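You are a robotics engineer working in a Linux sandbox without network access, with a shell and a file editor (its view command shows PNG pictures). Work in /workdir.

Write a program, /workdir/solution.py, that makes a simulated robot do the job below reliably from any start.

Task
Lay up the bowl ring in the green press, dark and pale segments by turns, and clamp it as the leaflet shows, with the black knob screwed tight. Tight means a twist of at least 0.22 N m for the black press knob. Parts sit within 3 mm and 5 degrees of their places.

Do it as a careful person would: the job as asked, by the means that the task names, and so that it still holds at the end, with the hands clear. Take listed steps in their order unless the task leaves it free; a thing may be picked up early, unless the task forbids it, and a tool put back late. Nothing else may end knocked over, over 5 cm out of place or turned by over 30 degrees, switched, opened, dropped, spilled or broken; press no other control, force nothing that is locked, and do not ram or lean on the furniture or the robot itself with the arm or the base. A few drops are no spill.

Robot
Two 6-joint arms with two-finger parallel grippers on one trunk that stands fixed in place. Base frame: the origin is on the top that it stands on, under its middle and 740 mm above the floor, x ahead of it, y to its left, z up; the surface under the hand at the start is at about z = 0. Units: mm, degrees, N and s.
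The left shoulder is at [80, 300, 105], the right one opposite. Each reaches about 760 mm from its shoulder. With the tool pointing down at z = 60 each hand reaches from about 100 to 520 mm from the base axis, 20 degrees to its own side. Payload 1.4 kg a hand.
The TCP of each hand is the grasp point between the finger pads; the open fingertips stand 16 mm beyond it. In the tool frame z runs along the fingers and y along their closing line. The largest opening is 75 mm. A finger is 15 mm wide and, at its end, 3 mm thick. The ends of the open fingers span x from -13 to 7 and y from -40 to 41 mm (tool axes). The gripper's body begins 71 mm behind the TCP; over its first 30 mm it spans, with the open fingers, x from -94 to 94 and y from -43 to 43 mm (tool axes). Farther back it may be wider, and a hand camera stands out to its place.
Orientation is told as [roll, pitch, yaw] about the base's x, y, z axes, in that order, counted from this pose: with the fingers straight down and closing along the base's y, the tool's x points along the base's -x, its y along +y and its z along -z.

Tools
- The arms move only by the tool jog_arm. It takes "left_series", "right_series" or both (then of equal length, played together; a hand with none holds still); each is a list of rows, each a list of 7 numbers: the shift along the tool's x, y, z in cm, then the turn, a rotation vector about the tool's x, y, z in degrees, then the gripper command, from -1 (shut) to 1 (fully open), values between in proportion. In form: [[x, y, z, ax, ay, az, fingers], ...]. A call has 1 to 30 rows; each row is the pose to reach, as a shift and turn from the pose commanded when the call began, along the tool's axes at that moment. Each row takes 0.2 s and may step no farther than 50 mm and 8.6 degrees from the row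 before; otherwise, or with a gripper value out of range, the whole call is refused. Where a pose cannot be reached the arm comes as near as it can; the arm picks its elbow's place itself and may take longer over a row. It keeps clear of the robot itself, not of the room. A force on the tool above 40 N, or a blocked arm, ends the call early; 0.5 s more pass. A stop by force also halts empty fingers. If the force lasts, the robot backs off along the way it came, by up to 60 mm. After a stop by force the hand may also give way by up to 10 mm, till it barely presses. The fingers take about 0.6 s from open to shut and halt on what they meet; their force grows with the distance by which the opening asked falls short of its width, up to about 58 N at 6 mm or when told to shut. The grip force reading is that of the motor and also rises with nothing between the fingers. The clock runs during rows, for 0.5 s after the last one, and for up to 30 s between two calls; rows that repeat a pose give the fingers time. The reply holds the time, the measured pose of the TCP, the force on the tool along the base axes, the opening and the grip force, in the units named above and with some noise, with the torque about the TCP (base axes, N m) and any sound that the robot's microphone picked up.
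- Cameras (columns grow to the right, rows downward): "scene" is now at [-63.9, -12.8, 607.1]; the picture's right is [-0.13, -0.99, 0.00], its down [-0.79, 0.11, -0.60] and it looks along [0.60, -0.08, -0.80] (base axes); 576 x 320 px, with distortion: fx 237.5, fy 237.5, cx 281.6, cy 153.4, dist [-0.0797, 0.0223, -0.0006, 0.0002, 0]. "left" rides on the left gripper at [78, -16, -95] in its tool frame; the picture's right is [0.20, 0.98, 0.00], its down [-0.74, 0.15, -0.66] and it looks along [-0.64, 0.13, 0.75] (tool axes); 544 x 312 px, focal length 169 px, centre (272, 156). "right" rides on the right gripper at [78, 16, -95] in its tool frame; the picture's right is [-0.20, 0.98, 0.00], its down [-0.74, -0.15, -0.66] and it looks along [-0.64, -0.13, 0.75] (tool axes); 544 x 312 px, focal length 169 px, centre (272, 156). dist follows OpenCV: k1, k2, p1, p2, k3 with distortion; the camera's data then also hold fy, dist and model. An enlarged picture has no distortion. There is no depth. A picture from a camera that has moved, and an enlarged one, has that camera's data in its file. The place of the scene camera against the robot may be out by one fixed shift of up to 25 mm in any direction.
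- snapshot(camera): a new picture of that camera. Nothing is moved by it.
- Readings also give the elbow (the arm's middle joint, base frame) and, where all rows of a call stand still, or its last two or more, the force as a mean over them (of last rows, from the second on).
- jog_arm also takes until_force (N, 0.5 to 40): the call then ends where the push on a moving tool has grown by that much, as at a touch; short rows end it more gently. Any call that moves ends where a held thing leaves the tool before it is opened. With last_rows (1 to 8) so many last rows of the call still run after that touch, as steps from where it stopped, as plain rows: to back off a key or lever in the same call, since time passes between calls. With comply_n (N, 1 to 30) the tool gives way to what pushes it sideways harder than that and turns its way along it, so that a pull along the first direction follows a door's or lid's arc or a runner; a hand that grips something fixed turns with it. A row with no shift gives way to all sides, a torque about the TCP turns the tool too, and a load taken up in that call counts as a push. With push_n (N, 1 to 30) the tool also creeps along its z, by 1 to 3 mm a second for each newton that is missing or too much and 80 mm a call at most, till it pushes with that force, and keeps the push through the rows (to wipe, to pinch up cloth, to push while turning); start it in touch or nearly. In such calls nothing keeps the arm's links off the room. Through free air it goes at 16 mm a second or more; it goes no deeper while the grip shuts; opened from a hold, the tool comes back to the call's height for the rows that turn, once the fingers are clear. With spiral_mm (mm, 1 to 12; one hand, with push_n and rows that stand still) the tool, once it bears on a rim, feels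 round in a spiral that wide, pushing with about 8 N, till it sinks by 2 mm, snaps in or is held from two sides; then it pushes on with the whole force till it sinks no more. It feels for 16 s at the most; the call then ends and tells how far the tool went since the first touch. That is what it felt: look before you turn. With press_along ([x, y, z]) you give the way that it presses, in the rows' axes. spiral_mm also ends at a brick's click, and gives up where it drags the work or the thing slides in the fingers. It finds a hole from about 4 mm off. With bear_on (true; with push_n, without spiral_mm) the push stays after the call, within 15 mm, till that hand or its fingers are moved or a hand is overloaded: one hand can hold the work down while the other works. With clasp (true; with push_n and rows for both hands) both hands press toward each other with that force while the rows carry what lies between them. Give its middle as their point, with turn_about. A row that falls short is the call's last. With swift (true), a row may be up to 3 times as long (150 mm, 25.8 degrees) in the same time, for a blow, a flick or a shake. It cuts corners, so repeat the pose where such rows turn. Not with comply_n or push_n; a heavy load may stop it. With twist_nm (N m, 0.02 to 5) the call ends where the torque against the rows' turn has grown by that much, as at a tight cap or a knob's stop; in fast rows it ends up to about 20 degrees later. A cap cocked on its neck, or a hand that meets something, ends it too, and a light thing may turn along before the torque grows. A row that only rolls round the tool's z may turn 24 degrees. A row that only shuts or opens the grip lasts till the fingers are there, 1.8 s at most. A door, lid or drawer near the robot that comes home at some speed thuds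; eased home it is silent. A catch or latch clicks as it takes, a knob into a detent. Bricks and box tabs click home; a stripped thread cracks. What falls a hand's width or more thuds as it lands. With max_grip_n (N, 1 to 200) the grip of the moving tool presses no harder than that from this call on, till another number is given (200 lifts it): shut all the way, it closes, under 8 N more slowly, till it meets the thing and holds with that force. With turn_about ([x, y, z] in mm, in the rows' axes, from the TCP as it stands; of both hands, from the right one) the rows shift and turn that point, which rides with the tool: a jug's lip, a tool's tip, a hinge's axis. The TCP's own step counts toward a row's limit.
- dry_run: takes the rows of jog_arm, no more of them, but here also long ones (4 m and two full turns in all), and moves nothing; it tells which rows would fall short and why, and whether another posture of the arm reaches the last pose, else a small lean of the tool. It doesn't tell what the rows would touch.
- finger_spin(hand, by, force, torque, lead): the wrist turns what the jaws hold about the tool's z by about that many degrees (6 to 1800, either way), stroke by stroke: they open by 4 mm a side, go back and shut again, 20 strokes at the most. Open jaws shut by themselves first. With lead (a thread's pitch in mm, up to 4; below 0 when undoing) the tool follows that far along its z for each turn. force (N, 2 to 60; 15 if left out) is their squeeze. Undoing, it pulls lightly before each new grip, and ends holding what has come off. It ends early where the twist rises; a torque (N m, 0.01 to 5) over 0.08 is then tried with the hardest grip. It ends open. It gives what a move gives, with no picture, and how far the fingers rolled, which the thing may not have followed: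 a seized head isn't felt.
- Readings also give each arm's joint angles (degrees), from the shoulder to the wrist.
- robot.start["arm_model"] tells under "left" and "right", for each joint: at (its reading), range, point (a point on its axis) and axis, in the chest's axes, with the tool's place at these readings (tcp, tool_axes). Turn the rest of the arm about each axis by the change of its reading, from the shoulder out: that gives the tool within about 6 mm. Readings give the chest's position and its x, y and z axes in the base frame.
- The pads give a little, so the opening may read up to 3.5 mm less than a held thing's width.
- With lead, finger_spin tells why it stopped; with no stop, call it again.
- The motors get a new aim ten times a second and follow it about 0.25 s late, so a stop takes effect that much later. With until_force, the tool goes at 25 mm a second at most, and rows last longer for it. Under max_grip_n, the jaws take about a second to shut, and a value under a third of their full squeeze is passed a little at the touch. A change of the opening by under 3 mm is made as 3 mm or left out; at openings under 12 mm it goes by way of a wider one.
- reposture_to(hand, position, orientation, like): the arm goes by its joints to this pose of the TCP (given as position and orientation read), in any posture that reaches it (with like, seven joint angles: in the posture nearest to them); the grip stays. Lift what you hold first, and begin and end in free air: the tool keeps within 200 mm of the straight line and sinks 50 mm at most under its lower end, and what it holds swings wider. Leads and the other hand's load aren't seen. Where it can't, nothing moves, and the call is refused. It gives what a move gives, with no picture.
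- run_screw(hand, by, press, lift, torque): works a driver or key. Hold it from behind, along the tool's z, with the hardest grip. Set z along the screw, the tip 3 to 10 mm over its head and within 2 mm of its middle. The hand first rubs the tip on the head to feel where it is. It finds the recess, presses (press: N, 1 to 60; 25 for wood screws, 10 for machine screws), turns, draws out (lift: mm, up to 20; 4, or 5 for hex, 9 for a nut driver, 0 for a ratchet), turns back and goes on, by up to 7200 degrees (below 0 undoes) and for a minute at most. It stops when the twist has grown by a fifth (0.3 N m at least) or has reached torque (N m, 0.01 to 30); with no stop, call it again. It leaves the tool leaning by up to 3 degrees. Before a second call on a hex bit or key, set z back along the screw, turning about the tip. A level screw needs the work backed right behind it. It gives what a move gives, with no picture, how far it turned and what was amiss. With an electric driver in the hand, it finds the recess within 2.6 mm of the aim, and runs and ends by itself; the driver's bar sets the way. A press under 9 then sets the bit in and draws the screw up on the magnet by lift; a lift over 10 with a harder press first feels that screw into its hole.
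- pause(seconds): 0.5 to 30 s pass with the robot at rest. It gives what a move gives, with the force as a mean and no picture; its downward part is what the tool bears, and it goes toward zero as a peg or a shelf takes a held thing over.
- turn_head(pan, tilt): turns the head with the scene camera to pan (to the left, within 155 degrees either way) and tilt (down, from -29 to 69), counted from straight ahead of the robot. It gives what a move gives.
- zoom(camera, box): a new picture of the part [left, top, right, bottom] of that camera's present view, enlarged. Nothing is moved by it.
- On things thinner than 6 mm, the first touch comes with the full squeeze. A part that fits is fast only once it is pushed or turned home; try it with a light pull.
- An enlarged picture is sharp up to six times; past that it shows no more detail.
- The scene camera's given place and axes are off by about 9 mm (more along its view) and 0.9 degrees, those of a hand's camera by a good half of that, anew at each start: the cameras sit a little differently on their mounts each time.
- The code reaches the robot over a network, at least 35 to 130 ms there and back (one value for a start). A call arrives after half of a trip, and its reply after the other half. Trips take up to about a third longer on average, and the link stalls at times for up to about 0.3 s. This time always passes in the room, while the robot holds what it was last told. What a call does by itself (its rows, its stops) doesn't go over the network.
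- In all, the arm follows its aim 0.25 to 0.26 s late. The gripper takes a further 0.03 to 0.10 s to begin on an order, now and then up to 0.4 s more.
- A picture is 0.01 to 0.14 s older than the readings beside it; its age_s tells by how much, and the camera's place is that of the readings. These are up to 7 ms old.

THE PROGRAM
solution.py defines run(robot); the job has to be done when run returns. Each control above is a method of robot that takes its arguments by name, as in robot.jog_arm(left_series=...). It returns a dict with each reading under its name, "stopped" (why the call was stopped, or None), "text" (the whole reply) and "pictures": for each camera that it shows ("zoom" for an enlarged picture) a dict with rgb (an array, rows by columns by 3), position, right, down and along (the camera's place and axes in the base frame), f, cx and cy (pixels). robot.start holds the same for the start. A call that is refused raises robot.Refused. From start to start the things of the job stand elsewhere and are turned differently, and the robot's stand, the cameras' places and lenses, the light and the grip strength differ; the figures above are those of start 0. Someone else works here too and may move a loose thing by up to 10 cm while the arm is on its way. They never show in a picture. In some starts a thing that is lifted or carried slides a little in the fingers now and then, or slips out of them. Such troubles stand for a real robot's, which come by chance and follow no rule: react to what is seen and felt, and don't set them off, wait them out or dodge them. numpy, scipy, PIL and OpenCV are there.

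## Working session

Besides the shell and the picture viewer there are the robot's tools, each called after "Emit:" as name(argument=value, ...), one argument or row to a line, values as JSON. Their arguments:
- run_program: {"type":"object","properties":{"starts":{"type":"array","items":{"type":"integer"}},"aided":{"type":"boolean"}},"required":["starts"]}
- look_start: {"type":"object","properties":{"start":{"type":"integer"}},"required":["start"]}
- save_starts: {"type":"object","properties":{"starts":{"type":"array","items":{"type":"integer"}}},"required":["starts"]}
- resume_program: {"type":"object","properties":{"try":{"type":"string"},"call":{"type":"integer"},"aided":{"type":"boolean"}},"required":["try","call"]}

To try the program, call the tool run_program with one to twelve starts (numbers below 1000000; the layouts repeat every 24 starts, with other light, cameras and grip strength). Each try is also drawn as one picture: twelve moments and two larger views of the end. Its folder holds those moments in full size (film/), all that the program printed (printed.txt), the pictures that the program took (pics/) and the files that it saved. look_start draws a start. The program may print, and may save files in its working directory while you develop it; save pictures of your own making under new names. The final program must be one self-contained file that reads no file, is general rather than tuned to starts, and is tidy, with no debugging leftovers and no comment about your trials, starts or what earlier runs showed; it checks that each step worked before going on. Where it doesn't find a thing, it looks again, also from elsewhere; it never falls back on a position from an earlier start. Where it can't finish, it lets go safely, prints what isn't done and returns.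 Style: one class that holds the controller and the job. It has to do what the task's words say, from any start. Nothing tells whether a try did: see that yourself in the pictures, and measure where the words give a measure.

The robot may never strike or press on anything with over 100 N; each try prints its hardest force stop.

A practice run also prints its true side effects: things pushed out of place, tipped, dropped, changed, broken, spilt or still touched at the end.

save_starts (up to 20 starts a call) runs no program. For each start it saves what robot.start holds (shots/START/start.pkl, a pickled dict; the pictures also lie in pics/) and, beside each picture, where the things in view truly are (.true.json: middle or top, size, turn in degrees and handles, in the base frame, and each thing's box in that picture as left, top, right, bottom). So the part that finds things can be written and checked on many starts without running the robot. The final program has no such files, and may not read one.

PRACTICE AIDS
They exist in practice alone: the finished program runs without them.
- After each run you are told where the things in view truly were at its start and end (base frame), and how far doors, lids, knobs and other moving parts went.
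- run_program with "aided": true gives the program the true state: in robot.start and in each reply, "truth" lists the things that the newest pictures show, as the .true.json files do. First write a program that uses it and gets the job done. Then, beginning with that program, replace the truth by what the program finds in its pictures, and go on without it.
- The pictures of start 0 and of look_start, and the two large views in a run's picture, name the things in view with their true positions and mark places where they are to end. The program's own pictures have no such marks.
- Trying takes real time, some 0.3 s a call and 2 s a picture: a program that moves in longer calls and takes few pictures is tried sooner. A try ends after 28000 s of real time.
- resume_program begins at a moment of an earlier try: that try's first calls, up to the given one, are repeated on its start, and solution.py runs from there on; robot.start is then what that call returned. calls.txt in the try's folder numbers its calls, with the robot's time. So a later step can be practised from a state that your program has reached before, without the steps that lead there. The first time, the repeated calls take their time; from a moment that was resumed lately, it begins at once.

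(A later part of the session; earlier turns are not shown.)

```bash
cd /workdir && cat src/10_geo.py src/20_solids.py
```

```text
"""Lay up a ten-segment bowl ring in its press and clamp it with plate, collar and knob.

Units are mm, degrees, N and s. A pose is a 4 x 4 matrix. The world frame is the base frame as the
scene camera sees it, levelled on the work board; each arm is calibrated against it on the press.
"""
from contextlib import suppress
from itertools import islice, product
from types import SimpleNamespace as Record

import cv2
import numpy as np
from numpy.linalg import inv, norm, solve
from scipy.spatial import ConvexHull
from scipy.spatial.transform import Rotation

# ---------------------------------------------------------------------------------- rigid motions

X, Y, Z = np.eye(3)
DOWN = np.diag([-1.0, 1.0, -1.0])  # the tool's axes at roll = pitch = yaw = 0


def pose(axes=np.eye(3), at=(0, 0, 0)):
    axes, at = np.asarray(axes), np.asarray(at)
    T = np.zeros(np.broadcast_shapes(axes.shape[:-2], at.shape[:-1]) + (4, 4))
    T[..., :3, :3], T[..., :3, 3], T[..., 3, 3] = axes, at, 1
    return T


def turn(vector):
    return pose(Rotation.from_rotvec(vector, degrees=True).as_matrix())


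def shift(vector):
    return pose(at=vector)


def turn_vector(T):
    return Rotation.from_matrix(T[..., :3, :3]).as_rotvec(degrees=True)


def moved(T, points):
    return points @ np.swapaxes(T[..., :3, :3], -1, -2) + T[..., None, :3, 3]


def difference(A, B):
    """The shift and the turn, both along the world's axes, that lead from pose B to pose A."""
    return np.concatenate([A[..., :3, 3] - B[..., :3, 3], turn_vector(A @ inv(B))], -1)


def nudged(T, step):
    """Pose T after a shift and a turn about its own origin, as `difference` gives them."""
    return pose(turn(step[..., 3:])[..., :3, :3] @ T[..., :3, :3], T[..., :3, 3] + step[..., :3])


def tilt(direction):
    """The angle between a direction and the vertical."""
    return np.degrees(np.arccos(np.clip(direction[..., 2], -1, 1)))


def unit(vector):
    return vector / (norm(vector, axis=-1, keepdims=True) + 1e-12)


def ramp(value, zero, one):
    return np.clip((value - zero) / (one - zero), 0, 1)


# --------------------------------------------------------------------------------- arm kinematics

SHOULDER = {'left': np.array([60, 300, 105.1]), 'right': np.array([60, -300, 105.1])}
UPPER_ARM, FOREARM, WRIST_LINK, FOREARM_BEND = 264.0, 252.25, 74.0, np.radians(13.76)
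WRIST = np.array([-44, 0, -166.3])  # where the last two axes meet, in the tool frame
JOINT_RANGE = np.array([[-88, 88], [-60, 110], [34, 170], [-86, 86.5], [10, 170], [-116, 116]])
MAST_RADIUS, SHOULDER_RADIUS = 60.0, 70.0  # how far a hand keeps from the head's mast and the other shoulder


def mirrored(side, joints):
    """The left arm's joint angles are counted here as on the right arm; this converts either way."""
    return joints * [-1, 1, 1, 1, -1, -1] + [0, 0, 0, 0, 180, 0] if side == 'left' else joints


def forward(side, joints):
    """The tool's pose at the given joint angles."""
    a, b, c, d, e, f = np.radians(np.moveaxis(joints, -1, 0))[..., None]
    out, across = np.cos(a) * X + np.sin(a) * Y, np.cos(a) * Y - np.sin(a) * X
    upper, fore, link = (np.sin(t) * out + np.cos(t) * Z for t in (b, b + c - FOREARM_BEND, b + c + d))
    z = np.cos(e) * across + np.sin(e) * link
    x = np.cross(across, link)
    x = np.cos(f) * x + np.sin(f) * np.cross(z, x)
    axes = np.stack([x, np.cross(z, x), z], -1)
    wrist = SHOULDER[side] + 20 * out + UPPER_ARM * upper + FOREARM * fore + WRIST_LINK * link
    return pose(axes, wrist - axes @ WRIST)


def inverse(side, T):
    """The joint angles that give a pose of the tool, whether or not they lie within their ranges."""
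    def dot(u, v):
        return (u * v).sum(-1, keepdims=True)

    x, z = T[..., :3, 0], T[..., :3, 2]
    wrist = T[..., :3, 3] + T[..., :3, :3] @ WRIST - SHOULDER[side]
    a = np.arctan2(wrist[..., 1:2], wrist[..., :1])
    out, across = np.cos(a) * X + np.sin(a) * Y, np.cos(a) * Y - np.sin(a) * X
    pitch = np.arctan2(dot(z, out), z[..., 2:]) % (2 * np.pi)
    link = np.sin(pitch) * out + np.cos(pitch) * Z
    x0 = np.cross(across, link)
    reach, height = dot(wrist - WRIST_LINK * link, out) - 20, (wrist - WRIST_LINK * link)[..., 2:]
    cosine = (reach ** 2 + height ** 2 - UPPER_ARM ** 2 - FOREARM ** 2) / (2 * UPPER_ARM * FOREARM)
    c = np.arccos(np.clip(cosine, -1, 1))
    b = np.arctan2(reach, height) - np.arctan2(FOREARM * np.sin(c), UPPER_ARM + FOREARM * cosine)
    c = c + FOREARM_BEND
    e = np.arccos(np.clip(dot(z, across), -1, 1))
    f = np.arctan2(dot(x, np.cross(z, x0)), dot(x, x0))
    return np.degrees(np.concatenate([a, b, c, pitch - b - c, e, f], -1))


def folded(swing):
    """The joint angles that hold the hand high and near, at an angle of the first joint."""
    return np.array([swing, -12, 78, 80, 90, 0])


def fold_room(joints):
    """How much further the elbow can fold before the hand meets the arm."""
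    return 149 + 6 * ramp(abs(joints[..., 5]), 40, 85) - joints[..., 2] - 0.3 * joints[..., 3]


def leeway(joints):
    """How far the joint nearest to the end of its range is from it; negative if out of reach."""
    return np.minimum(np.minimum(joints - JOINT_RANGE[:, 0], JOINT_RANGE[:, 1] - joints).min(-1), fold_room(joints))


def in_range(joints, beyond=0.0):
    """The nearest joint angles that lie no more than so far beyond their ranges."""
    joints = np.clip(joints, JOINT_RANGE[:, 0] - beyond, JOINT_RANGE[:, 1] + beyond)
    joints[..., 2] += np.minimum(fold_room(joints) + beyond, 0)
    return joints


def jacobian(function, at, step=0.01):
    """How the pose(s) that a function returns change with each of its parameters."""
    here = function(at)
    return np.stack([difference(function(at + d), here) / step for d in np.eye(at.shape[-1]) * step], -1)


# ------------------------------------------------------------------------------------ the things

BOARD_SIZE, BOARD_TOP = np.array([340, 700]), 14.0
PRESS_RADIUS, PRESS_FLOOR, RIM_HEIGHT, STEP_HEIGHT = 92.0, 27.5, 5.0, 3.0
STUD_RADIUS, THREAD_TOP, STUD_TOP, THREAD_PITCH = 4.0, 91.5, 100.0, 1.25
RING_RADIUS = 64.0  # from the stud to the middle of a seated segment
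HOLE_RADIUS, HUB_RADIUS = 4.2, 17.0


def polygon(radius, count, phase=0.0):
    angles = np.radians(phase + np.arange(count) * 360 / count)
    return radius * np.c_[np.cos(angles), np.sin(angles)]


def prism(outline, bottom, top):
    return np.vstack([np.c_[outline, np.full(len(outline), z)] for z in (bottom, top)])


def cylinder(radius, bottom, top, chamfer=0.0, count=24):
    rings = [prism(polygon(radius, count), bottom + chamfer, top - chamfer)]
    return np.vstack(rings + [prism(polygon(radius - chamfer, count), bottom, top)] * bool(chamfer))


def make_solid(pieces, gap, holes=(), keep=None):
    """A solid made of convex pieces, with points along its edges and the faces that meet there.

    `holes` are (height, way it faces) of the mouths of its bore; `keep` selects among the edges.
    """
    hulls, edges = [], []
    for number, corners in enumerate(pieces):
        hull = ConvexHull(corners)
        hulls.append(np.unique(hull.equations.round(5), axis=0))
        normals = hull.equations[:, :3]
        for face, k in np.ndindex(hull.neighbors.shape):
            other = hull.neighbors[face, k]
            if other > face and normals[face] @ normals[other] < 0.9999:
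                a, b = corners[np.delete(hull.simplices[face], k)]
                count = max(1, round(norm(b - a) / gap))
                edges += [[*(a + (b - a) * (i + 0.5) / count), *unit(b - a), *normals[face], *normals[other], number]
                          for i in range(count)]
    for height, way in holes:
        edges += [[*(HOLE_RADIUS * out), height, -out[1], out[0], 0, 0, 0, way, 0, 0, way, -1]
                  for out in polygon(1, 32)]
    points, along, face_a, face_b, piece = np.split(np.array(edges), [3, 6, 9, 12], axis=1)
    piece = piece[:, 0]
    use = np.ones(len(points), bool) if keep is None else keep(points, along)
    for number, planes in enumerate(hulls):
        use &= (piece == number) | (piece < 0) | (outside(planes, points - 0.4 * unit(face_a + face_b)) > -0.1)
    sharp = ((face_a * face_b).sum(1) < 0.9) | (piece < 0)
    return Record(pieces=pieces, hulls=hulls, points=points[use], along=along[use], face_a=face_a[use],
                  face_b=face_b[use], piece=piece[use], sharp=sharp[use], radius=norm(points, axis=1).max())


def outside(planes, points):
    """How far points lie outside a convex piece (a lower bound; negative inside)."""
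    return (points @ planes[:, :3].T + planes[:, 3]).max(-1)


def make_press(contents=()):
    """The press, with the convex pieces that lie in it. Only its edges round the stud are used."""
    def decagon(apothem):
        return polygon(apothem / np.cos(np.radians(18)), 10, 18)

    def distinct(points, along):
        radius = norm(points[:, :2], axis=1)
        round_the_stud = abs((unit(points[:, :2]) * along[:, :2]).sum(1)) < 0.5
        return (radius < 10) | round_the_stud & (abs(along[:, 2]) < 0.5) & (points[:, 2] > BOARD_TOP + 1)

    inner, outer = decagon(75.7), decagon(83.0)
    rim = [prism([inner[i - 1], inner[i], outer[i], outer[i - 1]], PRESS_FLOOR, PRESS_FLOOR + RIM_HEIGHT)
           for i in range(10)]
    return make_solid([cylinder(PRESS_RADIUS, BOARD_TOP, PRESS_FLOOR, count=40),
                       prism(decagon(52.3), PRESS_FLOOR, PRESS_FLOOR + STEP_HEIGHT),
                       cylinder(STUD_RADIUS, PRESS_FLOOR + STEP_HEIGHT, THREAD_TOP),
                       cylinder(STUD_RADIUS - 1, THREAD_TOP, STUD_TOP), *rim, *contents], 4, keep=distinct)


def leanings(tilts, count):
    """Level, and each of the tilts toward so many sides."""
    return [np.eye(4)] + [turn(angle * np.r_[way, 0]) for angle in tilts for way in polygon(1, count)]


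def spins(span, step):
    return [turn(angle * Z) for angle in np.arange(0, span, step)]


BOARD = make_solid([prism(BOARD_SIZE / 2 * [[1, 1], [-1, 1], [-1, -1], [1, -1]], 0, BOARD_TOP)], 8,
                   keep=lambda points, along: points[:, 2] > BOARD_TOP - 0.1)
PRESS = make_press()
PRESS_BASE = make_solid(PRESS.pieces[:1], 4)

# A segment's x points out of the ring and its y along it. `rests` are the ways a part can lie on
# a level top, `guesses` the attitudes that a picture is searched for.
SEGMENT = make_solid([prism([[10.9, -24], [10.9, 24], [-10.9, 16.95], [-10.9, -16.95]], -10.9, 10.9)], 2)
SEGMENT.rests = [np.eye(4), turn(90 * Y), turn(-90 * Y), turn(90 * X) @ turn(-18 * Z)]
SEGMENT.guesses = np.array([lean @ spin @ rest for lean in leanings([27], 6) for rest in SEGMENT.rests[:3]
                            for spin in spins(360 if rest[2, 2] > 0.5 else 180, 15)]
                           + [spin @ SEGMENT.rests[3] for spin in spins(360, 15)])
COLLAR = make_solid([cylinder(13, -5, 5, 0.7)], 2, holes=[(5, 1), (-5, -1)])
COLLAR.guesses = np.array(leanings([22, 45, 67, 90], 16))
KNOB = make_solid([cylinder(16.5, -3, 11, 1.2), cylinder(11, -11, -3, 0.5)]
                  + [cylinder(6.5, -3, 11, 1.5, 18) + np.r_[at, 0] for at in polygon(15.5, 6)], 3,
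                  holes=[(11, 1), (-11, -1)])
KNOB.guesses = np.array([lean @ spin for lean in leanings([20], 8) + [turn(180 * X)] for spin in spins(60, 15)]
                        + [heading @ turn(angle * X) @ spin for angle in (38, 55, 72, 90, 115)
                           for heading in spins(360, 15) for spin in spins(60, 30)])
PLATE = make_solid([cylinder(78, -12, -4), cylinder(HUB_RADIUS, -4, 12, 0.8, 32)], 3, holes=[(12, 1)])
PLATE.guesses = np.eye(4)[None]
SOLIDS = {'dark': SEGMENT, 'pale': SEGMENT, 'plate': PLATE, 'collar': COLLAR, 'knob': KNOB}
OPAQUE = SOLIDS | {'plate': make_solid(PLATE.pieces[1:], 3)}  # what of each part hides other things
NAMES = {'dark': 'dark segment', 'pale': 'pale segment', 'plate': 'clear plate', 'collar': 'brass collar',
         'knob': 'black knob'}

# A finger in the tool frame, with its pad at y = 0: (z, x from, x to, thickness) from the tip back.
FINGER_SECTIONS = np.array([[16, -5.5, 6.5, 2], [-20, -37, 6.5, 6], [-37, -58, 7, 12], [-48, -94, 7.5, 18],
                            [-66, -95, 8, 23]])
FINGER = make_solid([np.array([[x, y, z] for z, x0, x1, thick in FINGER_SECTIONS[i:i + 2]
                               for x in (x0, x1) for y in (0, thick)]) for i in range(4)], 4)


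def finger_poses(opening):
    """The two fingers in the tool frame; the second is the mirror image of the first."""
    return [mirror @ shift(opening / 2 * Y) for mirror in (np.eye(4), np.diag([1.0, -1, 1, 1]))]
```

```bash
cd /workdir && cat src/30_vision.py
```

```text
# --------------------------------------------------------------------------------------- pictures

GAMMA = 2.2


def chroma(rgb):
    """Per pixel: the log ratios of red to green and of green to blue."""
    level = np.log(cv2.GaussianBlur(rgb.astype(np.float32), (0, 0), 0.9) + 6)
    return level[..., :2] - level[..., 1:]


def white_point(rgb, where=True):
    """The chroma of the grey table, which has to fill most of the picture or of the given part of it."""
    samples = chroma(rgb)[(rgb.mean(2) > 80) & (rgb.max(2) < 245) & where]
    white = np.median(samples, 0)
    for width in (0.08, 0.05, 0.03, 0.03):
        near = samples[abs(samples - white).max(1) < width]
        white = np.median(near, 0) if len(near) else white
    return white


def camera_pose(picture):
    axes = np.c_[picture['right'], picture['down'], picture['along']]
    return pose(Rotation.from_matrix(axes).as_matrix(), picture['position'])


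def make_view(picture, T, white):
    """A picture taken from pose T. `blockers` are the (solid, pose) known to stand in its way."""
    rgb = picture['rgb'].astype(np.float32)
    red, yellow = np.moveaxis(chroma(rgb) - white, -1, 0).astype(np.float32)
    tone = np.log(rgb + 15)
    return Record(T=T, f=picture['f'], centre=np.array([picture['cx'], picture['cy']]) - 0.5, rgb=rgb,
                  size=np.array(rgb.shape[1::-1]), red=red, yellow=yellow, blockers=[], colours={},
                  grey=cv2.GaussianBlur(rgb.mean(2), (0, 0), 0.9), free=np.ones(rgb.shape[:2], np.uint8),
                  light=np.exp(GAMMA * tone), tone=tone - cv2.GaussianBlur(tone, (0, 0), 6))  # without soft shadows


def colour_map(view, kind):
    """How much each pixel has the colour of that kind of thing, from 0 to 1."""
    if kind not in view.colours:
        view.colours[kind] = colour_rule(view, kind)
    return view.colours[kind]


def colour_rule(view, kind):
    red, yellow = view.red, view.yellow
    warmth, gold = yellow + red, yellow - red
    if kind == 'dark':
        return ramp(warmth, 0.1, 0.25) * ramp(warmth, 1.1, 0.9) * ramp(gold, 0.01, -0.03)
    if kind == 'pale':
        return ramp(warmth, 0.05, 0.1) * ramp(gold, 0, 0.025) * ramp(gold, 0.17, 0.13) * ramp(yellow, 0.33, 0.27)
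    if kind == 'collar':
        return ramp(gold, 0.13, 0.2) * ramp(yellow, 0.12, 0.22) * ramp(warmth, 0.05, 0.2)
    if kind == 'knob':
        neutral = ramp(abs(warmth), 0.3, 0.18) * ramp(abs(gold), 0.2, 0.1)
        width = int(20 * view.f * max(-view.T[2, 2], 0.4) / view.T[2, 3]) | 1
        black = neutral * ramp(view.grey, 100, 55)  # a sheen may grey its top, but not its rim and bore
        return np.minimum(cv2.morphologyEx(black, cv2.MORPH_CLOSE, np.ones((width, width))), neutral * ramp(view.grey, 150, 120))
    if kind == 'press':
        return ramp(gold, 0.15, 0.3) * ramp(red, -0.05, -0.15)
    if kind == 'board':
        return ramp(warmth, -0.08, -0.2) * ramp(gold, 0.2, 0.12)
    return ramp(warmth, -0.28, -0.16) * ramp(warmth, 0.08, 0.03) * ramp(gold, 0.15, 0.1)  # it greys the board's blue


def project(view, points):
    seen = moved(inv(view.T), points)
    return seen[..., :2] / np.maximum(seen[..., 2:], 1) * view.f + view.centre


def point_at(view, pixels, height):
    """The points at a given height that show at the given pixels."""
    rays = (pixels - view.centre) / view.f @ view.T[:3, :2].T + view.T[:3, 2]
    return view.T[:3, 3] + rays * (height - view.T[2, 3]) / np.minimum(rays[..., 2:], -0.02)


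def sample(image, pixels):
    pixels = pixels.astype(np.float32)
    return cv2.remap(image, pixels[..., 0], pixels[..., 1], cv2.INTER_LINEAR, borderMode=cv2.BORDER_REPLICATE)


def from_above(view, image, middle, size, cell, height):
    """An image as a map of the level plane at a given height, and the point that each cell shows."""
    x, y = (np.arange(-half, half + 1, cell) for half in np.broadcast_to(size, 2) / 2)
    points = np.stack(np.broadcast_arrays(middle[0] + x[:, None], middle[1] + y, height), -1)
    pixels = project(view, points)
    return sample(image.astype(np.float32), pixels) * ((pixels >= 0) & (pixels < view.size)).all(-1), points


def fill(image, outlines):
    for corners in outlines:
        cv2.fillConvexPoly(image, cv2.convexHull((corners * 8).astype(np.int32)), 1, shift=3)
    return image


def silhouette(view, things):
    """The pixels that the (solid, pose) cover."""
    return fill(np.zeros(view.size[::-1], np.uint8),
                [project(view, moved(T, corners)) for solid, T in things for corners in solid.pieces])


def hidden(planes, eye, points, swell):
    """Whether a convex piece, grown by `swell`, lies between the eye and each point."""
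    start = planes[:, :3] @ eye + planes[:, 3] - swell
    slope = (points - eye) @ planes[:, :3].T
    cross = -start / np.where(slope == 0, 1e-9, slope)
    return np.where(slope < 0, cross, 0).max(1) < np.where(slope < 0, 1, cross).min(1).clip(None, 1)


def visible_edges(view, solid, T):
    """The edge points of a solid that show: their indices, and which of them lie on its outline."""
    eye = moved(inv(T), view.T[None, :3, 3])[0]
    front_a = (solid.face_a * (eye - solid.points)).sum(1) > 0
    front_b = (solid.face_b * (eye - solid.points)).sum(1) > 0
    pixels = project(view, moved(T, solid.points))
    index = np.flatnonzero(((front_a ^ front_b) | front_a & front_b & solid.sharp)
                           & ((pixels > 3) & (pixels < view.size - 4)).all(1))
    for number, planes in enumerate(solid.hulls):
        index = index[~hidden(planes, eye, solid.points[index], -0.2) | (solid.piece[index] == number)]
    for other, place in view.blockers:
        local = inv(place)
        for planes in other.hulls:
            points = moved(local @ T, solid.points[index])
            index = index[~hidden(planes, moved(local, view.T[None, :3, 3])[0], points, 1.0 if other is FINGER else -0.3)]
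    return index, (front_a ^ front_b)[index]


def edge_evidence(view, solid, T, offsets, colour):
    """Look across each visible edge point, at the offsets in pixels, for a matching edge.

    With a colour map it is the outline of that colour that counts, else any sharp change of tone.
    Returns the strength at each offset and how each point moves with the pose.
    """
    index, outline = visible_edges(view, solid, T)
    if colour is not None:
        index = index[outline]
    if len(index) < 8:
        return None
    points = moved(T, solid.points[index])
    pixels = project(view, points)
    along = unit(project(view, points + 0.01 * solid.along[index] @ T[:3, :3].T) - pixels)
    across = along[:, ::-1] * [1, -1]
    seen = moved(inv(view.T), points)
    gain = (np.c_[across, -(across * seen[:, :2]).sum(1) / seen[:, 2]] * view.f / seen[:, 2:]) @ view.T[:3, :3].T
    outward = np.sign((gain * ((solid.face_a + solid.face_b)[index] @ T[:3, :3].T)).sum(1, keepdims=True) + 1e-9)
    across, gain = across * outward, gain * outward
    line = pixels[:, None] + offsets[:, None] * across[:, None]
    image = colour if colour is not None else view.tone if offsets[-1] > 2.9 else view.light
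    profile = sum(sample(image, line + s * along[:, None]) for s in (-1.2, 0, 1.2)) / 3
    if image is view.light:  # blur leaves an edge in its place only in linear light
        profile /= GAMMA * profile.mean(1, keepdims=True)
    slope = np.gradient(profile, offsets, axis=1)
    if colour is None:
        strength = np.clip(norm(slope, axis=2) - 0.015, 0, None) ** 2
        strength /= strength.max(1, keepdims=True) + 0.05 ** 2
    else:
        strength = np.clip(-slope * 3, 0, None)
    return strength, np.c_[gain, np.radians(np.cross(points - T[:3, 3], gain))]


def fit_pose(views, solid, guess, spread, searches, colour=None, axes=np.eye(3), start=None):
    """Move a solid from a guessed pose till its edges lie on those in one picture or several.

    `spread` is the uncertainty of the guess (shift and turn along `axes`), `searches` how many
    pixels each round looks to either side. The result has the pose, its information matrix, the
    count of visible edge points and the share of them that was found.
    """
    frame = np.kron(np.eye(2), axes)
    prior = frame @ np.diag(1.0 / np.square(spread)) @ frame.T
    fit = Record(T=guess if start is None else start, information=prior, support=0.0, count=0)
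    for search in searches:
        step = max(0.5, search / 16)
        offsets = np.arange(-search, search + 0.1, step)
        evidence = list(filter(None, (edge_evidence(view, solid, fit.T, offsets, colour) for view in np.atleast_1d(views))))
        if not evidence:
            return Record(T=fit.T, information=prior, support=0.0, count=0)
        strength, J = map(np.vstack, zip(*evidence))
        pull, change = prior @ difference(guess, fit.T), np.zeros(6)
        for width in np.geomspace(search / 2, max(0.8, step * 1.2), 7):
            vote = strength * np.exp(-0.5 * ((offsets - (J @ change)[:, None]) / width) ** 2) * step
            total = vote.sum(1)
            weighted = J.T * total / (total + 0.35) / max(width, 1) ** 2
            fit.information = weighted @ J + prior
            change = solve(fit.information, weighted @ (vote @ offsets / (total + 1e-9)) + pull)
        fit.T, fit.count, fit.support = nudged(fit.T, change), len(total), np.minimum(total / 0.9, 1).mean()
    return fit


def overlap(view, solid, T, colour):
    """How well a solid covers a patch of its colour: 1 at best, less for gaps in it or spill round it."""
    inside = silhouette(view, [(solid, T)])
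    width = int(3 * view.f / norm(T[:3, 3] - view.T[:3, 3])) + 1
    halo = (cv2.dilate(inside, np.ones((2 * width + 1,) * 2, np.uint8)) - inside) * view.free
    inside = inside * view.free
    return (colour * inside).sum() / (inside.sum() + 2 * (colour * halo).sum() + 1)


def fit_held(view, kind, tool, held):
    """Fit a part in the fingers. The pads hold it square and centred, but it may have slid or swung between them."""
    solid, colour, guess, axes = SOLIDS[kind], colour_map(view, kind), tool @ held, tool[:3, :3]
    mm, spread, fits = view.f / norm(guess[:3, 3] - view.T[:3, 3]), [5, 1.2, 5, 0.8, 10, 0.8], []
    for x, z, pitch in product((-4, 0, 4), (-3, 0, 3), (-8, 0, 8)):
        start = nudged(guess, np.r_[axes @ [x, 0, z], pitch * axes[:, 1]])
        rough = fit_pose(view, solid, guess, spread, [6 * mm, 2 * mm], colour if solid is SEGMENT else None, axes, start)
        fits += [fit_pose(view, solid, guess, spread, [search * mm, 0.7 * mm, 2.5, 2.5], None, axes, T)
                 for T, search in ((start, 2), (rough.T, 1))]

    def length(fit):
        """How much of the picture's edges a fit accounts for: edges that fall together count once."""
        pixels = project(view, moved(fit.T, solid.points[visible_edges(view, solid, fit.T)[0]]))
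        return len(np.unique((pixels / (2 * mm)).round(), axis=0))

    lengths = np.array([length(fit) for fit in fits])
    strays = norm(difference(inv(tool) @ np.array([fit.T for fit in fits]), held) / spread, axis=1)
    scores = [share * (fit.support - 0.5) + 0.5 * overlap(view, solid, fit.T, colour) - 0.012 * min(stray, 3) ** 2
              for fit, share, stray in zip(fits, lengths / (np.median(lengths) + 1), strays)]
    return fits[np.argmax(scores)]


def match_guesses(view, solid, near, colour):
    """A solid's guessed attitudes, each at its best place near a point, in order of how well they match.

    The picture is turned into a 64-cell window that faces the point. Each attitude is drawn in 40
    cells, as its area and as its edges in four directions, and slid over that window.
    """
    eye, cell = view.T[:3, 3], solid.radius / 17
    along = unit(near - eye)
    right = unit(np.cross(view.T[:3, 1], along))
    window = Record(T=pose(np.c_[right, np.cross(along, right), along], eye), f=norm(near - eye) / cell,
                    centre=np.array([19.5, 19.5]), size=np.array([99, 99]), blockers=[])
    grid = (np.stack(np.meshgrid(np.arange(192), np.arange(192)), -1) - 95.5) * cell / 3
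    pixels = project(view, near + grid @ window.T[:3, :2].T)
    known = sample(view.free, pixels) * ((pixels >= 0) & (pixels < view.size)).all(-1)
    down, across = np.gradient(cv2.GaussianBlur(sample(view.tone, pixels), (0, 0), 0.8), axis=(0, 1))
    slopes = np.stack([norm(x * down - y * across, axis=2) for x, y in polygon(1, 8)[:4]], -1)
    edges = ramp(slopes.max(2), 0.025, 0.07)[..., None] * (slopes / (slopes.max(2, keepdims=True) + 1e-6)) ** 8
    edges = np.minimum(2.2 * cv2.GaussianBlur(edges * known[..., None], (0, 0), 2.5), 1)
    patch = np.dstack([edges, (2 * sample(colour, pixels) - 1) * known]).reshape(64, 3, 64, 3, 5).mean((1, 3))
    shifts = np.lib.stride_tricks.sliding_window_view(patch.astype(np.float32), (40, 40, 5)).reshape(625, -1)
    poses = shift(near) @ solid.guesses
    drawn = np.zeros((len(poses), 40, 40, 5), np.float32)
    for T, drawing in zip(poses, drawn):
        index = visible_edges(window, solid, T)[0]
        column, row = np.round(project(window, moved(T, solid.points[index]))).astype(int).clip(0, 39).T
        x, y = (solid.along[index] @ T[:3, :3].T @ window.T[:3, :2]).T
        drawing[row, column, np.round(np.arctan2(y, x) * 4 / np.pi).astype(int) % 4] = 1
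        drawing /= drawing.sum()
        drawing[..., 4] = fill(np.zeros((40, 40), np.uint8), [project(window, moved(T, piece)) for piece in solid.pieces])
    drawn[..., 4] *= 0.6 / drawn[..., 4].sum((1, 2)).mean()
    scores = drawn.reshape(len(poses), -1) @ shifts.T
    rows, columns = np.divmod(scores.argmax(1), 25)
    poses[:, :3, 3] += (np.c_[columns, rows] - 12) * cell @ window.T[:3, :2].T
    return poses[np.argsort(-scores.max(1))]


GOOD_MERIT = {'dark': 1.7, 'pale': 1.65, 'plate': 1.45, 'collar': 1.55, 'knob': 1.45}


def is_level(T):
    return abs(T[..., 2, :3]).max(-1) > 0.999


def refit(view, kind, guess, lean=None):
    """Fit a part that lies within a few mm of a guess; its `merit` is about 2 at best."""
    solid, colour = SOLIDS[kind], colour_map(view, kind)
    mm = view.f / norm(guess[:3, 3] - view.T[:3, 3])
    lean = lean or (0.7 if is_level(guess) else 12)
    spread = [8, 8, 5, lean, lean, 12]
    searches = [max(3, search * mm) for search in ((9, 4) if solid is PLATE else (4,))]
    start = fit_pose(view, solid, guess, spread, searches, colour if solid is SEGMENT else None).T
    fit = fit_pose(view, solid, guess, spread, [max(3, 2.5 * mm), max(2.5, 1.2 * mm), 2.5], start=start)
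    fit.overlap = overlap(view, solid, fit.T, colour)
    fit.merit = 0.7 * fit.overlap + 1.3 * fit.support + 0.06 * is_level(fit.T)
    return fit


def best_pose(view, kind, near):
    """The pose that best explains a part seen near a point."""
    poses = match_guesses(view, SOLIDS[kind], near, colour_map(view, kind))
    level = dict.fromkeys([np.flatnonzero(poses[:, 2, 2] > 0.999)[0], *np.flatnonzero(is_level(poses))[:3]])
    fits = [refit(view, kind, poses[i]) for i in level] + [refit(view, kind, T, 12) for T in poses[:7]]
    return max(fits, key=lambda fit: fit.merit)
```

```bash
cd /workdir && ls runs | tail -14; cat dev/sm.sh; grep -n -B14 -A3 "does not go down" runs/027_start42/out.txt | cut -c1-150 | head -120
```

```text
025_start20
025_start3
026_start45
026_start47
027_start26
027_start29
027_start30
027_start32
027_start34
027_start35
027_start37
027_start41
027_start42
027_start46
#!/bin/sh
# summary of a run: troubles only, with the step before
for d in /workdir/runs/$1_start*; do echo "== $(basename $d) $(grep -cE '^(dark|pale|plate|collar|knob) ' $d/out.txt) picks, $(grep -c ' transfer ' $d/out.txt) transfers"
grep -E "^(dark|pale|plate|collar|knob|Starting|Giving|Not done|The ring|Turning|Trace)|FLAG" $d/out.txt | grep -B1 -E "^(Starting|Giving|Not done|The ring|Turning|Trace)|FLAG" | grep -v '^--' | cut -c1-150 | uniq -c | head -${2:-24}; done
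97-    inside [-0.4 -1.   7.7]
98-    after [ 1.9 -0.9  4.9]
99-    after [ 3.1 -0.4  5. ]
100-    after [ 6.7 -1.   4.8]
101-    after [ 4.5 -1.9  4.9]
102-    after [ 6.9 -1.4  5. ]
103-  load pale 0.74 70 [ 0.1 -0.  -0.3  0.   0.8 -0.1]
104-  press True [ 0.1  0.2 -0.3 -0.1 -0.   0. ]
105-    inside [ 0.  -0.   9.4]
106-    after [1.7 1.3 5.1]
107-    after [3.2 1.8 5. ]
108-    after [6.4 0.9 4.9]
109-    after [ 3.8 -0.3  5.3]
110-    after [6.4 0.5 5.2]
111:Starting this step afresh: the segment does not go down into the trough.
112-  load pale 0.78 71 [ 0.1  0.   0.1 -0.1  0.2  0.1]
113-  down [ 0.5  0.5 -0.3 -0.3 -0.2 -0.1] 23
114-  views 3 [-0.1  0.7  0.7 -0.7  0.2  0.7 -0.3 -0.6  0.7]
--
146-    inside [ 0.4 -1.   7.5]
147-    after [ 1.8 -1.8  4.9]
148-    after [ 5.2 -0.   4.4]
149-    after [9.2 1.3 4.1]
150-    after [5.  1.6 4.3]
151-    after [7.8 1.4 4. ]
152-  load pale 0.83 64 [ 0.1 -0.  -0.2 -0.   0.9 -0.1]
153-  press True [-0.5  0.   0.6 -0.1 -0.2  0. ]
154-    inside [ 0.4 -0.1  7.7]
155-    after [1.4 0.5 6.4]
156-    after [4.2 1.6 5.6]
157-    after [6.1 2.4 5.5]
158-    after [3.1 2.3 5.3]
159-    after [5.8 2.4 5. ]
160:Starting this step afresh: the segment does not go down into the trough.
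161-  load pale 0.83 64 [ 0.  -0.   0.   0.1  0.   0. ]
162-  down [ 0.3  0.7 -1.6 -0.3 -0.1 -0. ] 5
163-  views 3 [-0.1  0.7  0.7 -0.7  0.2  0.7 -0.3 -0.6  0.7]
--
185-    inside [ 0.1 -0.9  7. ]
186-    after [1.9 0.4 5.7]
187-    after [ 2.2 -0.1  5.6]
188-    after [4.8 0.4 5.2]
189-    after [ 3.1 -0.3  5.5]
190-    after [ 7.1 -1.1  5.2]
191-  load pale 0.81 65 [-0.   0.   0.1  0.1 -0.1  0. ]
192-  press True [-0.1 -0.1 -0.3 -0.1 -0.  -0. ]
193-    inside [-0.6 -0.7  6.7]
194-    after [0.5 0.1 5.2]
195-    after [ 2.2 -0.4  5. ]
196-    after [4.3 0.  5. ]
197-    after [ 2.4 -0.7  5. ]
198-    after [ 5.  -0.7  4.8]
199:Starting this step afresh: the segment does not go down into the trough.
200-  load pale 0.85 65 [-0.   0.   0.1  0.  -0.2 -0. ]
201-  down [ 1.6  0.3 -1.1 -0.7 -0.6  0.3] 20
202-  views 3 [-0.1  0.7  0.7 -0.7  0.2  0.7 -0.3 -0.6  0.7]
```

```bash
cd /workdir && cat dev/main_harness.py; cat dev/ed.py; sed -n 258,280p src/50_class.py; grep -h "afresh\|Turning on\|Giving" runs/02[3-7]_start*/out.txt runs/026_start*/printed.txt | sed 's/[0-9.]\+/N/g' | sort | uniq -c | sort -rn
```

```text
import sys; sys.path.insert(0,'/workdir/dev')
from harness import *
import job,os,json
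def run(robot):
    R=Rec(robot); keep_code(); cfg=json.load(open('/workdir/dev/cfg.json')); sys.stdout=open('out.txt','w',buffering=1)
    try:
        if cfg.get('state'):
            j=job.BowlRingJob.__new__(job.BowlRingJob); j.__dict__.update(pickle.load(open(cfg['state'],'rb'))); j.robot=R
            base=int(cfg['state'].split('_')[-1][:-4]); json.dump(cfg,open('cfg.json','w'))
        else: j=job.BowlRingJob(R); base=0
        def mark(label):
            d={k:v for k,v in vars(j).items() if k not in('robot','mark')}; pickle.dump(d,open(f'state_{label}_{base+len(R.log)-1}.pkl','wb'))
        j.mark=mark
        try:
            if cfg.get('code'): exec(open(cfg['code']).read(),dict(vars(job),j=j,R=R))
            elif cfg.get("state"): j.do()
            else: j.do()
        except RuntimeError as e: print('END',e)
        except BaseException: print(traceback.format_exc()); raise
    finally: R.save(); sys.stdout=sys.__stdout__
class F:
    def __init__(s,name): s.p='/workdir/src/'+name; s.s=open(s.p).read()
    def rep(s,a,b,cnt=1):
        assert s.s.count(a)>=1,a
        assert cnt!=1 or s.s.count(a)==1,('many',a)
        s.s=s.s.replace(a,b); return s
    def between(s,a,b,new):
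        i=s.s.index(a); k=s.s.index(b,i); s.s=s.s[:i]+new+s.s[k:]; return s
    def save(s): open(s.p,'w').write(s.s)
        for tuck in (0, 8, 16):
            path = arm.joints + np.outer(share, goal - arm.joints) + tuck * np.outer(np.sin(np.pi * share), [0, -1, 1.2, 0, 0, 0])
            corners = moved(self._tool(arm, path), np.vstack([GRIPPER, [0, 0, TIP]]))
            if count < 3 or self._room_behind(corners[1:-1].reshape(-1, 3)) > min(10, wanted[0]):
                break
        lift = np.zeros(count + 1)
        for i in range(1, count):
            while lift[i] < 30 and room(path[i] - lift[i] * SHOULDER_JOINT) < wanted[i]:
                lift[i] += 2
        lift = (lift - 3 * np.maximum(abs(np.arange(count + 1)[:, None] - np.arange(count + 1)) - 1, 0)).max(1)
        path = list(path - np.outer(lift, SHOULDER_JOINT)) + [goal] * bool(lift[-1])
        self._follow(arm, path[0 if lift[0] else 1:], hold)

    def _park(self, arm):
        """Raise and fold the arm, then swing it out of the way of the other and of the scene camera."""
        if not arm.parked:
            self._get_in_step(arm)
            up = arm.joints + self._dip(arm, self._tool(arm), min(0, self._tool(arm)[2, 3] - 200)).clip(-40, 0)
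            arm.grip = arm.grip if arm.load else 75.0
            self._steer(arm, [up, folded(np.clip(up[0], -45, 45)), folded(60 if arm.side == 'left' else -60)])
            arm.parked = True

    # ---------------------------------------------------------------------------------- looking
     28 Starting this step afresh: no way to take the brass collar as it was seenN
      9 Starting this step afresh: the brass collar is not where it wasN
      5 Starting this step afresh: the fingers missed the dark segmentN
      4 Starting this step afresh: the segment does not go down into the troughN
      3 Starting this step afresh: the pale segment is not where it wasN
      2 Starting this step afresh: the pale segment cannot go to its place in this gripN
      2 Starting this step afresh: the clear plate is not where it wasN
      2 Starting this step afresh: a move stopped in row N (right hand): the held thing left the tool; the commanded pose is now the measured oneN
      2 Starting this step afresh: a move stopped in row N (left hand): the force on the tool passed its limit at N N (the readings are from after the stop); the commanded pose is now the measured oneN
      1 Starting this step afresh: the fingers missed the pale segmentN
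      1 Starting this step afresh: the dark segment cannot go to its place in this gripN
      1 Starting this step afresh: the black knob is not where it wasN
      1 Starting this step afresh: a move stopped in row N (left hand): the held thing left the tool; the commanded pose is now the measured oneN
      1 Giving up: too many steps went amissN
```

```bash
cd /workdir && sed -n 1,96p runs/027_start42/out.txt | grep -v "^  load\|^  press\|^  take" | cut -c1-130; echo ...; sed -n 114,128p runs/027_start42/out.txt | cut -c1-130; sed -n 202,240p runs/027_start42/out.txt | cut -c1-130; cat dev/t23.py
```

```text
dark left [301. 452.  26.] direct 0.1 0 40.5
    inside [-0.6 -1.3  8. ]
    after [ 0.5 -0.2  4.5]
    after [ 2.  -0.2  4.4]
    after [ 5.7 -0.1  4.4]
    after [2.2 0.1 4.4]
    after [ 5.5 -0.1  4.4]
    inside [-0.6 -1.   8.4]
    after [ 0.5  0.5 -0.7]
dark left [441. 410.  27.] direct 0.4 1 79.1
    inside [-1.6 -0.9  6.7]
    after [0.2 0.1 3.1]
    after [ 0.8 -0.2  3.2]
    after [ 3.1 -1.1  0.3]
dark left [315. -95.  26.] direct 0.4 11 105.3
    inside [-0.2  1.1  8.6]
    after [-0.6 -0.3 -0.4]
dark left [469. 473.  25.] direct 0.4 7 128.9
    inside [ 0.1 -0.5  6.6]
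    after [-0.4  0.6  0.3]
dark left [255. 313.  11.] transfer 7.0 7 153.6
  down [-0.4  1.1  0.4 -0.  -0.6 -0. ] 6
dark left [444. 377.  25.] direct 0.5 1 175.6
    inside [-1.1  1.2  7.6]
    after [ 0.3 -1.   0.5]
  views 3 [-0.7  0.2  0.7 -0.1  0.7  0.7 -0.6 -0.6  0.5]
  review dark 0.91 316 [0.1 0.8 0.1] [-0.  -0.4 -0.4]
  review dark 0.85 353 [0.2 0.4 0.3] [ 0.4  0.5 -0.3]
  review dark 0.81 318 [ 0.4 -0.9  0.1] [-0.1 -0.8 -0.3]
  review dark 0.87 298 [-0.   0.8 -0.1] [ 0.4 -0.2  0.2]
  review dark 0.85 274 [ 0.  -0.2  0.3] [-0.4 -1.1 -0.2]
pale left [332. 358.  25.] direct 0.2 1 216.1
    inside [-1.7 -0.6  9.2]
    after [2.5 0.3 0.1]
pale left [375. 447.  25.] direct 0.3 7 238.1
    inside [-0.6 -0.2  7.9]
    after [1.  0.2 0.3]
pale left [398. 285.  24.] direct 0.4 4 263.2
    inside [-0.3  1.2  7.4]
    after [ 1.1 -0.1  3.8]
    after [3.5 0.2 3.7]
    after [ 4.9 -0.2  3.8]
    after [ 1.8 -0.3  3.6]
    after [5.7 0.1 4.1]
    inside [-1.1  1.   8.1]
    after [-0.5  0.2  6. ]
    after [ 0.8 -0.8  2.9]
    after [ 2. -1.  3.]
    after [-1.6 -0.3  2.9]
    after [ 1.8 -0.7  3.3]
    inside [-0.1  1.   7.6]
    after [-0.1 -0.1  0.5]
pale left [ 334. -194.   27.] direct 3.3 28 323.0
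    inside [ 0.1 -0.1  6.7]
    after [ 2.  -0.3  5.2]
    after [ 2.6 -0.4  5.2]
    after [ 5.6 -0.7  5. ]
    after [ 3.9 -1.4  5.4]
    after [ 5.7 -1.3  5. ]
...
  views 3 [-0.1  0.7  0.7 -0.7  0.2  0.7 -0.3 -0.6  0.7]
  review dark 0.87 258 [-0.1  1.   0.1] [-0.6 -0.   0.1]
  review dark 0.87 270 [0.3 0.2 0.2] [-0.   0.4 -0. ]
  review dark 0.81 307 [-0.   1.7  0.1] [ 0.1 -0.3  0.9]
  review dark 0.86 281 [ 0.5 -0.7  0. ] [ 0.3 -0.1 -0. ]
  review dark 0.81 243 [ 0.3 -0.3  0.2] [ 0.  -0.7 -0.4]
  review pale 0.94 234 [0.2 0.6 0. ] [ 0.   0.6 -0. ]
  review pale 0.91 219 [ 0.3 -0.3  0.1] [-0.2  0.1 -0.2]
  review pale 0.9 234 [ 0.1 -0.5  0.1] [ 0.1 -0.4 -1. ]
pale left [353. -12.  25.] direct 0.6 11 408.9
  take pale 22 [ 0.2 -0.1  1.5 -0.5  0.3  0. ]
  load pale 0.86 64 [-2.6 -0.4 -0.5  0.8 -0.3 -0.7]
  press True [ 0.5  0.5  0.2 -0.  -0.   0.2]
    inside [0.  0.6 6.8]
    after [-0.5 -0.   3.4]
  views 3 [-0.1  0.7  0.7 -0.7  0.2  0.7 -0.3 -0.6  0.7]
  review dark 0.88 254 [0.  1.1 0.1] [-0.7 -0.2  0.4]
  review dark 0.89 265 [0.4 0.4 0.1] [ 0.1  0.6 -0. ]
  review dark 0.88 257 [-0.1 -1.2 -0. ] [ 0.4  0.2 -0.7]
  review dark 0.9 239 [ 0.  -1.6  0.1] [-0.   0.1 -1.4]
  review dark 0.86 252 [ 0.3 -0.5  0.1] [ 0.2 -0.3 -0.4]
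  review pale 0.93 230 [0.2 0.8 0. ] [0.  0.5 0.2]
  review pale 0.92 217 [ 0.4 -0.3  0. ] [-0.3  0.4  0.1]
  review pale 0.94 229 [ 0.3 -0.9  0. ] [ 0.1 -0.  -0.5]
  review pale 0.91 239 [ 0.  -1.2  0.1] [ 0.5 -0.2 -1.1]
pale left [321. -14.  26.] direct 5.5 11 644.5
  take pale 22 [-1.4 -0.1  0.3 -0.1 -0.4  0. ]
  load pale 0.83 66 [ 0.2 -0.5 -2.4 -0.8 -1.4 -0.5]
  press True [-0.5 -0.4 -0.3 -0.3 -0.   0. ]
    inside [ 0.6 -0.5  6.7]
    after [1.7 0.1 5. ]
    after [2.4 0.1 5. ]
    after [7.  0.6 5.1]
    after [3.7 0.4 5.1]
    after [ 7.9 -0.2  5.2]
  load pale 0.82 67 [-0.2  0.1  0.5  0.2  0.2  0. ]
  press True [ 0.3  0.3  0.2  0.2 -0.1  0.1]
    inside [-0.8 -1.3  8.9]
    after [-0.5 -0.2 -0.2]
  views 3 [-0.1  0.7  0.7 -0.7  0.2  0.7 -0.3 -0.6  0.7]
  review dark 0.81 228 [0.2 0.2 0.1] [-0.3 -0.9 -0.3]
  review dark 0.87 266 [0.3 0.4 0. ] [ 0.   0.6 -0. ]
  review dark 0.88 252 [-0.1 -1.3  0.1] [ 0.3  0.1 -0.8]
  review dark 0.83 184 [-0.9  0.5  1. ] [-2.3  0.6 -1.7]
  review dark 0.85 251 [ 0.3 -0.5  0.1] [ 0.3 -0.3 -0.4]
  review pale 0.93 232 [ 0.2  0.8 -0.1] [-0.1  0.6  0.2]
  review pale 0.92 219 [ 0.4 -0.3 -0. ] [-0.2  0.2  0.1]
  review pale 0.94 226 [ 0.3 -0.9  0.1] [ 0.2 -0.  -0.5]
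  review pale 0.9 235 [-0.  -1.4  0.1] [ 0.2 -0.3 -1.1]
  review pale 0.96 218 [0.1 0.5 0. ] [-0.1 -0.1 -0.3]
plate left [513. -71.  34.] direct 3.6 35 704.8
  take plate 34.0 [ 0.7  0.1  1.6  0.1 -0.8  0.3]
  load plate 0.57 293 [-0.6 -0.3 -0.9 -0.1  0.4  0.3]
  press True [-0.3 -1.6  0.8  0.3  0.7  0.3]
# truth of the part nearest to the tool, call by call
from dv import *
import glob
run,side,t0,t1=sys.argv[1],sys.argv[2],float(sys.argv[3]),float(sys.argv[4])
L=pickle.load(open(f'/workdir/runs/{run}/log.pkl','rb'))
for i,(n,k,r) in enumerate(L):
    if t0<=r.get('t',-1)<=t1 and side+'_position' in r:
        p=np.array(r[side+'_position']); th=[t for t in r['truth'] if t['name'] in KIND]
        t=min(th,key=lambda t:norm(np.array(t['centre'])-p)) if th else {}
        print(i,n[:4],len(k.get(side+'_series',[])),r['t'],p,r[side+'_orientation'],r[side+'_opening'],np.array(r[side+'_ft_force']).round(),'|',t.get('name','')[:6],t.get('centre'),t.get('yaw'),t.get('tilt'),(r['stopped'] or '')[:60])
```

```bash
cd /workdir && cat > dev/t45.py <<'E'
import glob,re,sys,numpy as np,collections
att=[]
for f in sorted(sum((glob.glob(f'runs/{r}_start*/out.txt') for r in sys.argv[1:]),[])):
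    cur=None;kind=None
    for l in open(f):
        if re.match('(dark|pale) ',l): kind=l.split()[0]
        v=lambda: np.array(l[l.index('[')+1:l.index(']')].split(),float)
        if l.startswith('    inside'): cur=dict(f=f,kind=kind,ins=v(),aft=[]); att.append(cur)
        elif l.startswith('    after'): cur['aft'].append(v())
print(len(att))
for kind in('dark','pale'):
    A=[a for a in att if a['kind']==kind]
    print(kind,len(A),'no push',sum(not a['aft'] for a in A))
    A=[a for a in A if a['aft']]
    print(' steps/ok',sorted(collections.Counter((len(a['aft']),bool(a['aft'][-1][2]<1.4)) for a in A).items()))
    for lo,hi in((1.4,2.5),(2.5,3.3),(3.3,3.8),(3.8,4.3),(4.3,5),(5,6),(6,20)):
        B=[a for a in A if lo<=a['aft'][0][2]<hi]
        print('  first up',lo,hi,len(B),'ok',sum(a['aft'][-1][2]<1.4 for a in B), 'steps',[len(a['aft']) for a in B if a['aft'][-1][2]<1.4])
    print(' inside mean',np.mean([a['ins'] for a in A],0).round(1),np.std([a['ins'] for a in A],0).round(1))
    for lo,hi in((-9,-1.5),(-1.5,-1),(-1,-.5),(-.5,0),(0,.5),(.5,9)):
        B=[a for a in A if lo<=a['ins'][0]<hi]
        print('  inside out',lo,hi,len(B),'ok',sum(a['aft'][-1][2]<1.4 for a in B))
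E
python dev/t45.py 023 024 025 027
```

```text
268
dark 132 no push 1
 steps/ok [((1, True), 88), ((2, True), 16), ((3, False), 1), ((3, True), 14), ((5, False), 8), ((5, True), 4)]
  first up 1.4 2.5 15 ok 15 steps [2, 3, 3, 2, 3, 2, 3, 5, 2, 3, 2, 2, 2, 3, 2]
  first up 2.5 3.3 17 ok 15 steps [5, 2, 2, 3, 3, 2, 2, 2, 5, 3, 3, 3, 5, 2, 3]
  first up 3.3 3.8 5 ok 4 steps [3, 3, 2, 2]
  first up 3.8 4.3 0 ok 0 steps []
  first up 4.3 5 4 ok 0 steps []
  first up 5 6 1 ok 0 steps []
  first up 6 20 1 ok 0 steps []
 inside mean [-0.6 -0.1  7.8] [0.9 0.8 0.7]
  inside out -9 -1.5 27 ok 24
  inside out -1.5 -1 11 ok 10
  inside out -1 -0.5 28 ok 26
  inside out -0.5 0 24 ok 23
  inside out 0 0.5 28 ok 26
  inside out 0.5 9 13 ok 13
pale 136 no push 0
 steps/ok [((1, True), 89), ((2, True), 10), ((3, True), 9), ((5, False), 16), ((5, True), 12)]
  first up 1.4 2.5 7 ok 7 steps [2, 2, 3, 2, 5, 2, 3]
  first up 2.5 3.3 13 ok 12 steps [3, 5, 2, 5, 2, 2, 2, 3, 5, 3, 2, 3]
  first up 3.3 3.8 10 ok 9 steps [5, 3, 3, 5, 5, 5, 5, 5, 2]
  first up 3.8 4.3 6 ok 3 steps [5, 5, 3]
  first up 4.3 5 3 ok 0 steps []
  first up 5 6 6 ok 0 steps []
  first up 6 20 2 ok 0 steps []
 inside mean [-0.4 -0.1  7.7] [0.8 0.8 1. ]
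  inside out -9 -1.5 13 ok 13
  inside out -1.5 -1 13 ok 12
  inside out -1 -0.5 29 ok 27
  inside out -0.5 0 29 ok 25
  inside out 0 0.5 34 ok 27
  inside out 0.5 9 18 ok 16
```

```bash
cd /workdir && grep -n -A12 "^knob" runs/027_start30/out.txt | cut -c1-170 | head -40
```

```text
152:knob right [ 403. -185.   25.] transfer 8.1 4 563.0
153-  take knob 44.0 [ 0.3 -1.   0.4 -0.1  0.1  0.1]
154-  load knob 0.8 204 [-1.8  2.   0.9  0.5  0.5 -0.2]
155-  down [ 1.1 -0.6  0.3  0.1 -0.2 -0.2] 3
156:knob left [316. -25.  28.] direct 0.3 0 593.0
157-  take knob 39.9 [-0.2  0.8  1.5 -0.   1.   0.1]
158-  load knob 0.8 185 [-0.2 -0.3 -0.1  0.7  0.1  0. ]
159-  press True [-1.7 -2.   1.   0.4 -0.5  0.2]
160-Starting this step afresh: a move stopped in row 2 (left hand): the force on the tool passed its limit at 40 N (the readings are from after the stop); the commanded p
161-  load knob 0.87 186 [-0.  -0.1  0.   0.2 -0.1  0.1]
162-  down [ 2.2 -0.9  0.4 -0.5 -0.4  0. ] 1
163:knob left [313. -20.  27.] direct 0.4 1 624.0
164-  take knob 39.9 [ 0.7 -0.1  0.9 -0.4  0.5  0.2]
165-  load knob 0.82 186 [-1.1 -0.3 -1.4  0.7  1.6  3.9]
166-  press True [-2.2 -3.1  1.   0.5 -0.5  0.2]
167-  load knob 0.85 187 [-0.2 -0.   0.1  0.  -0.2 -0. ]
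168-  press True [ 0.3  1.  -0.2  0.1 -0.1 -0. ]
169-    aimed [0. 0.] [-0.3 -0.   4. ] [-0.6  0.5  3.4]
170-  load knob 0.84 185 [-0.  -0.  -0.   0.  -0.1 -0.2]
171-  press True [-0.6 -0.1  0.2  0.1 -0.1 -0. ]
172-    aimed [0. 0.] [-0.5 -0.8  3.6] [-1.5 -1.2  3.7]
173-  load knob 0.82 185 [ 0.  -0.  -0.   0.1  0.  -0.1]
174-  press True [ 0.7  1.1 -0.  -0.  -0.   0.1]
175-    aimed [0. 0.] [0.3 0.1 4.4] [0.1 0.5 4.2]
```

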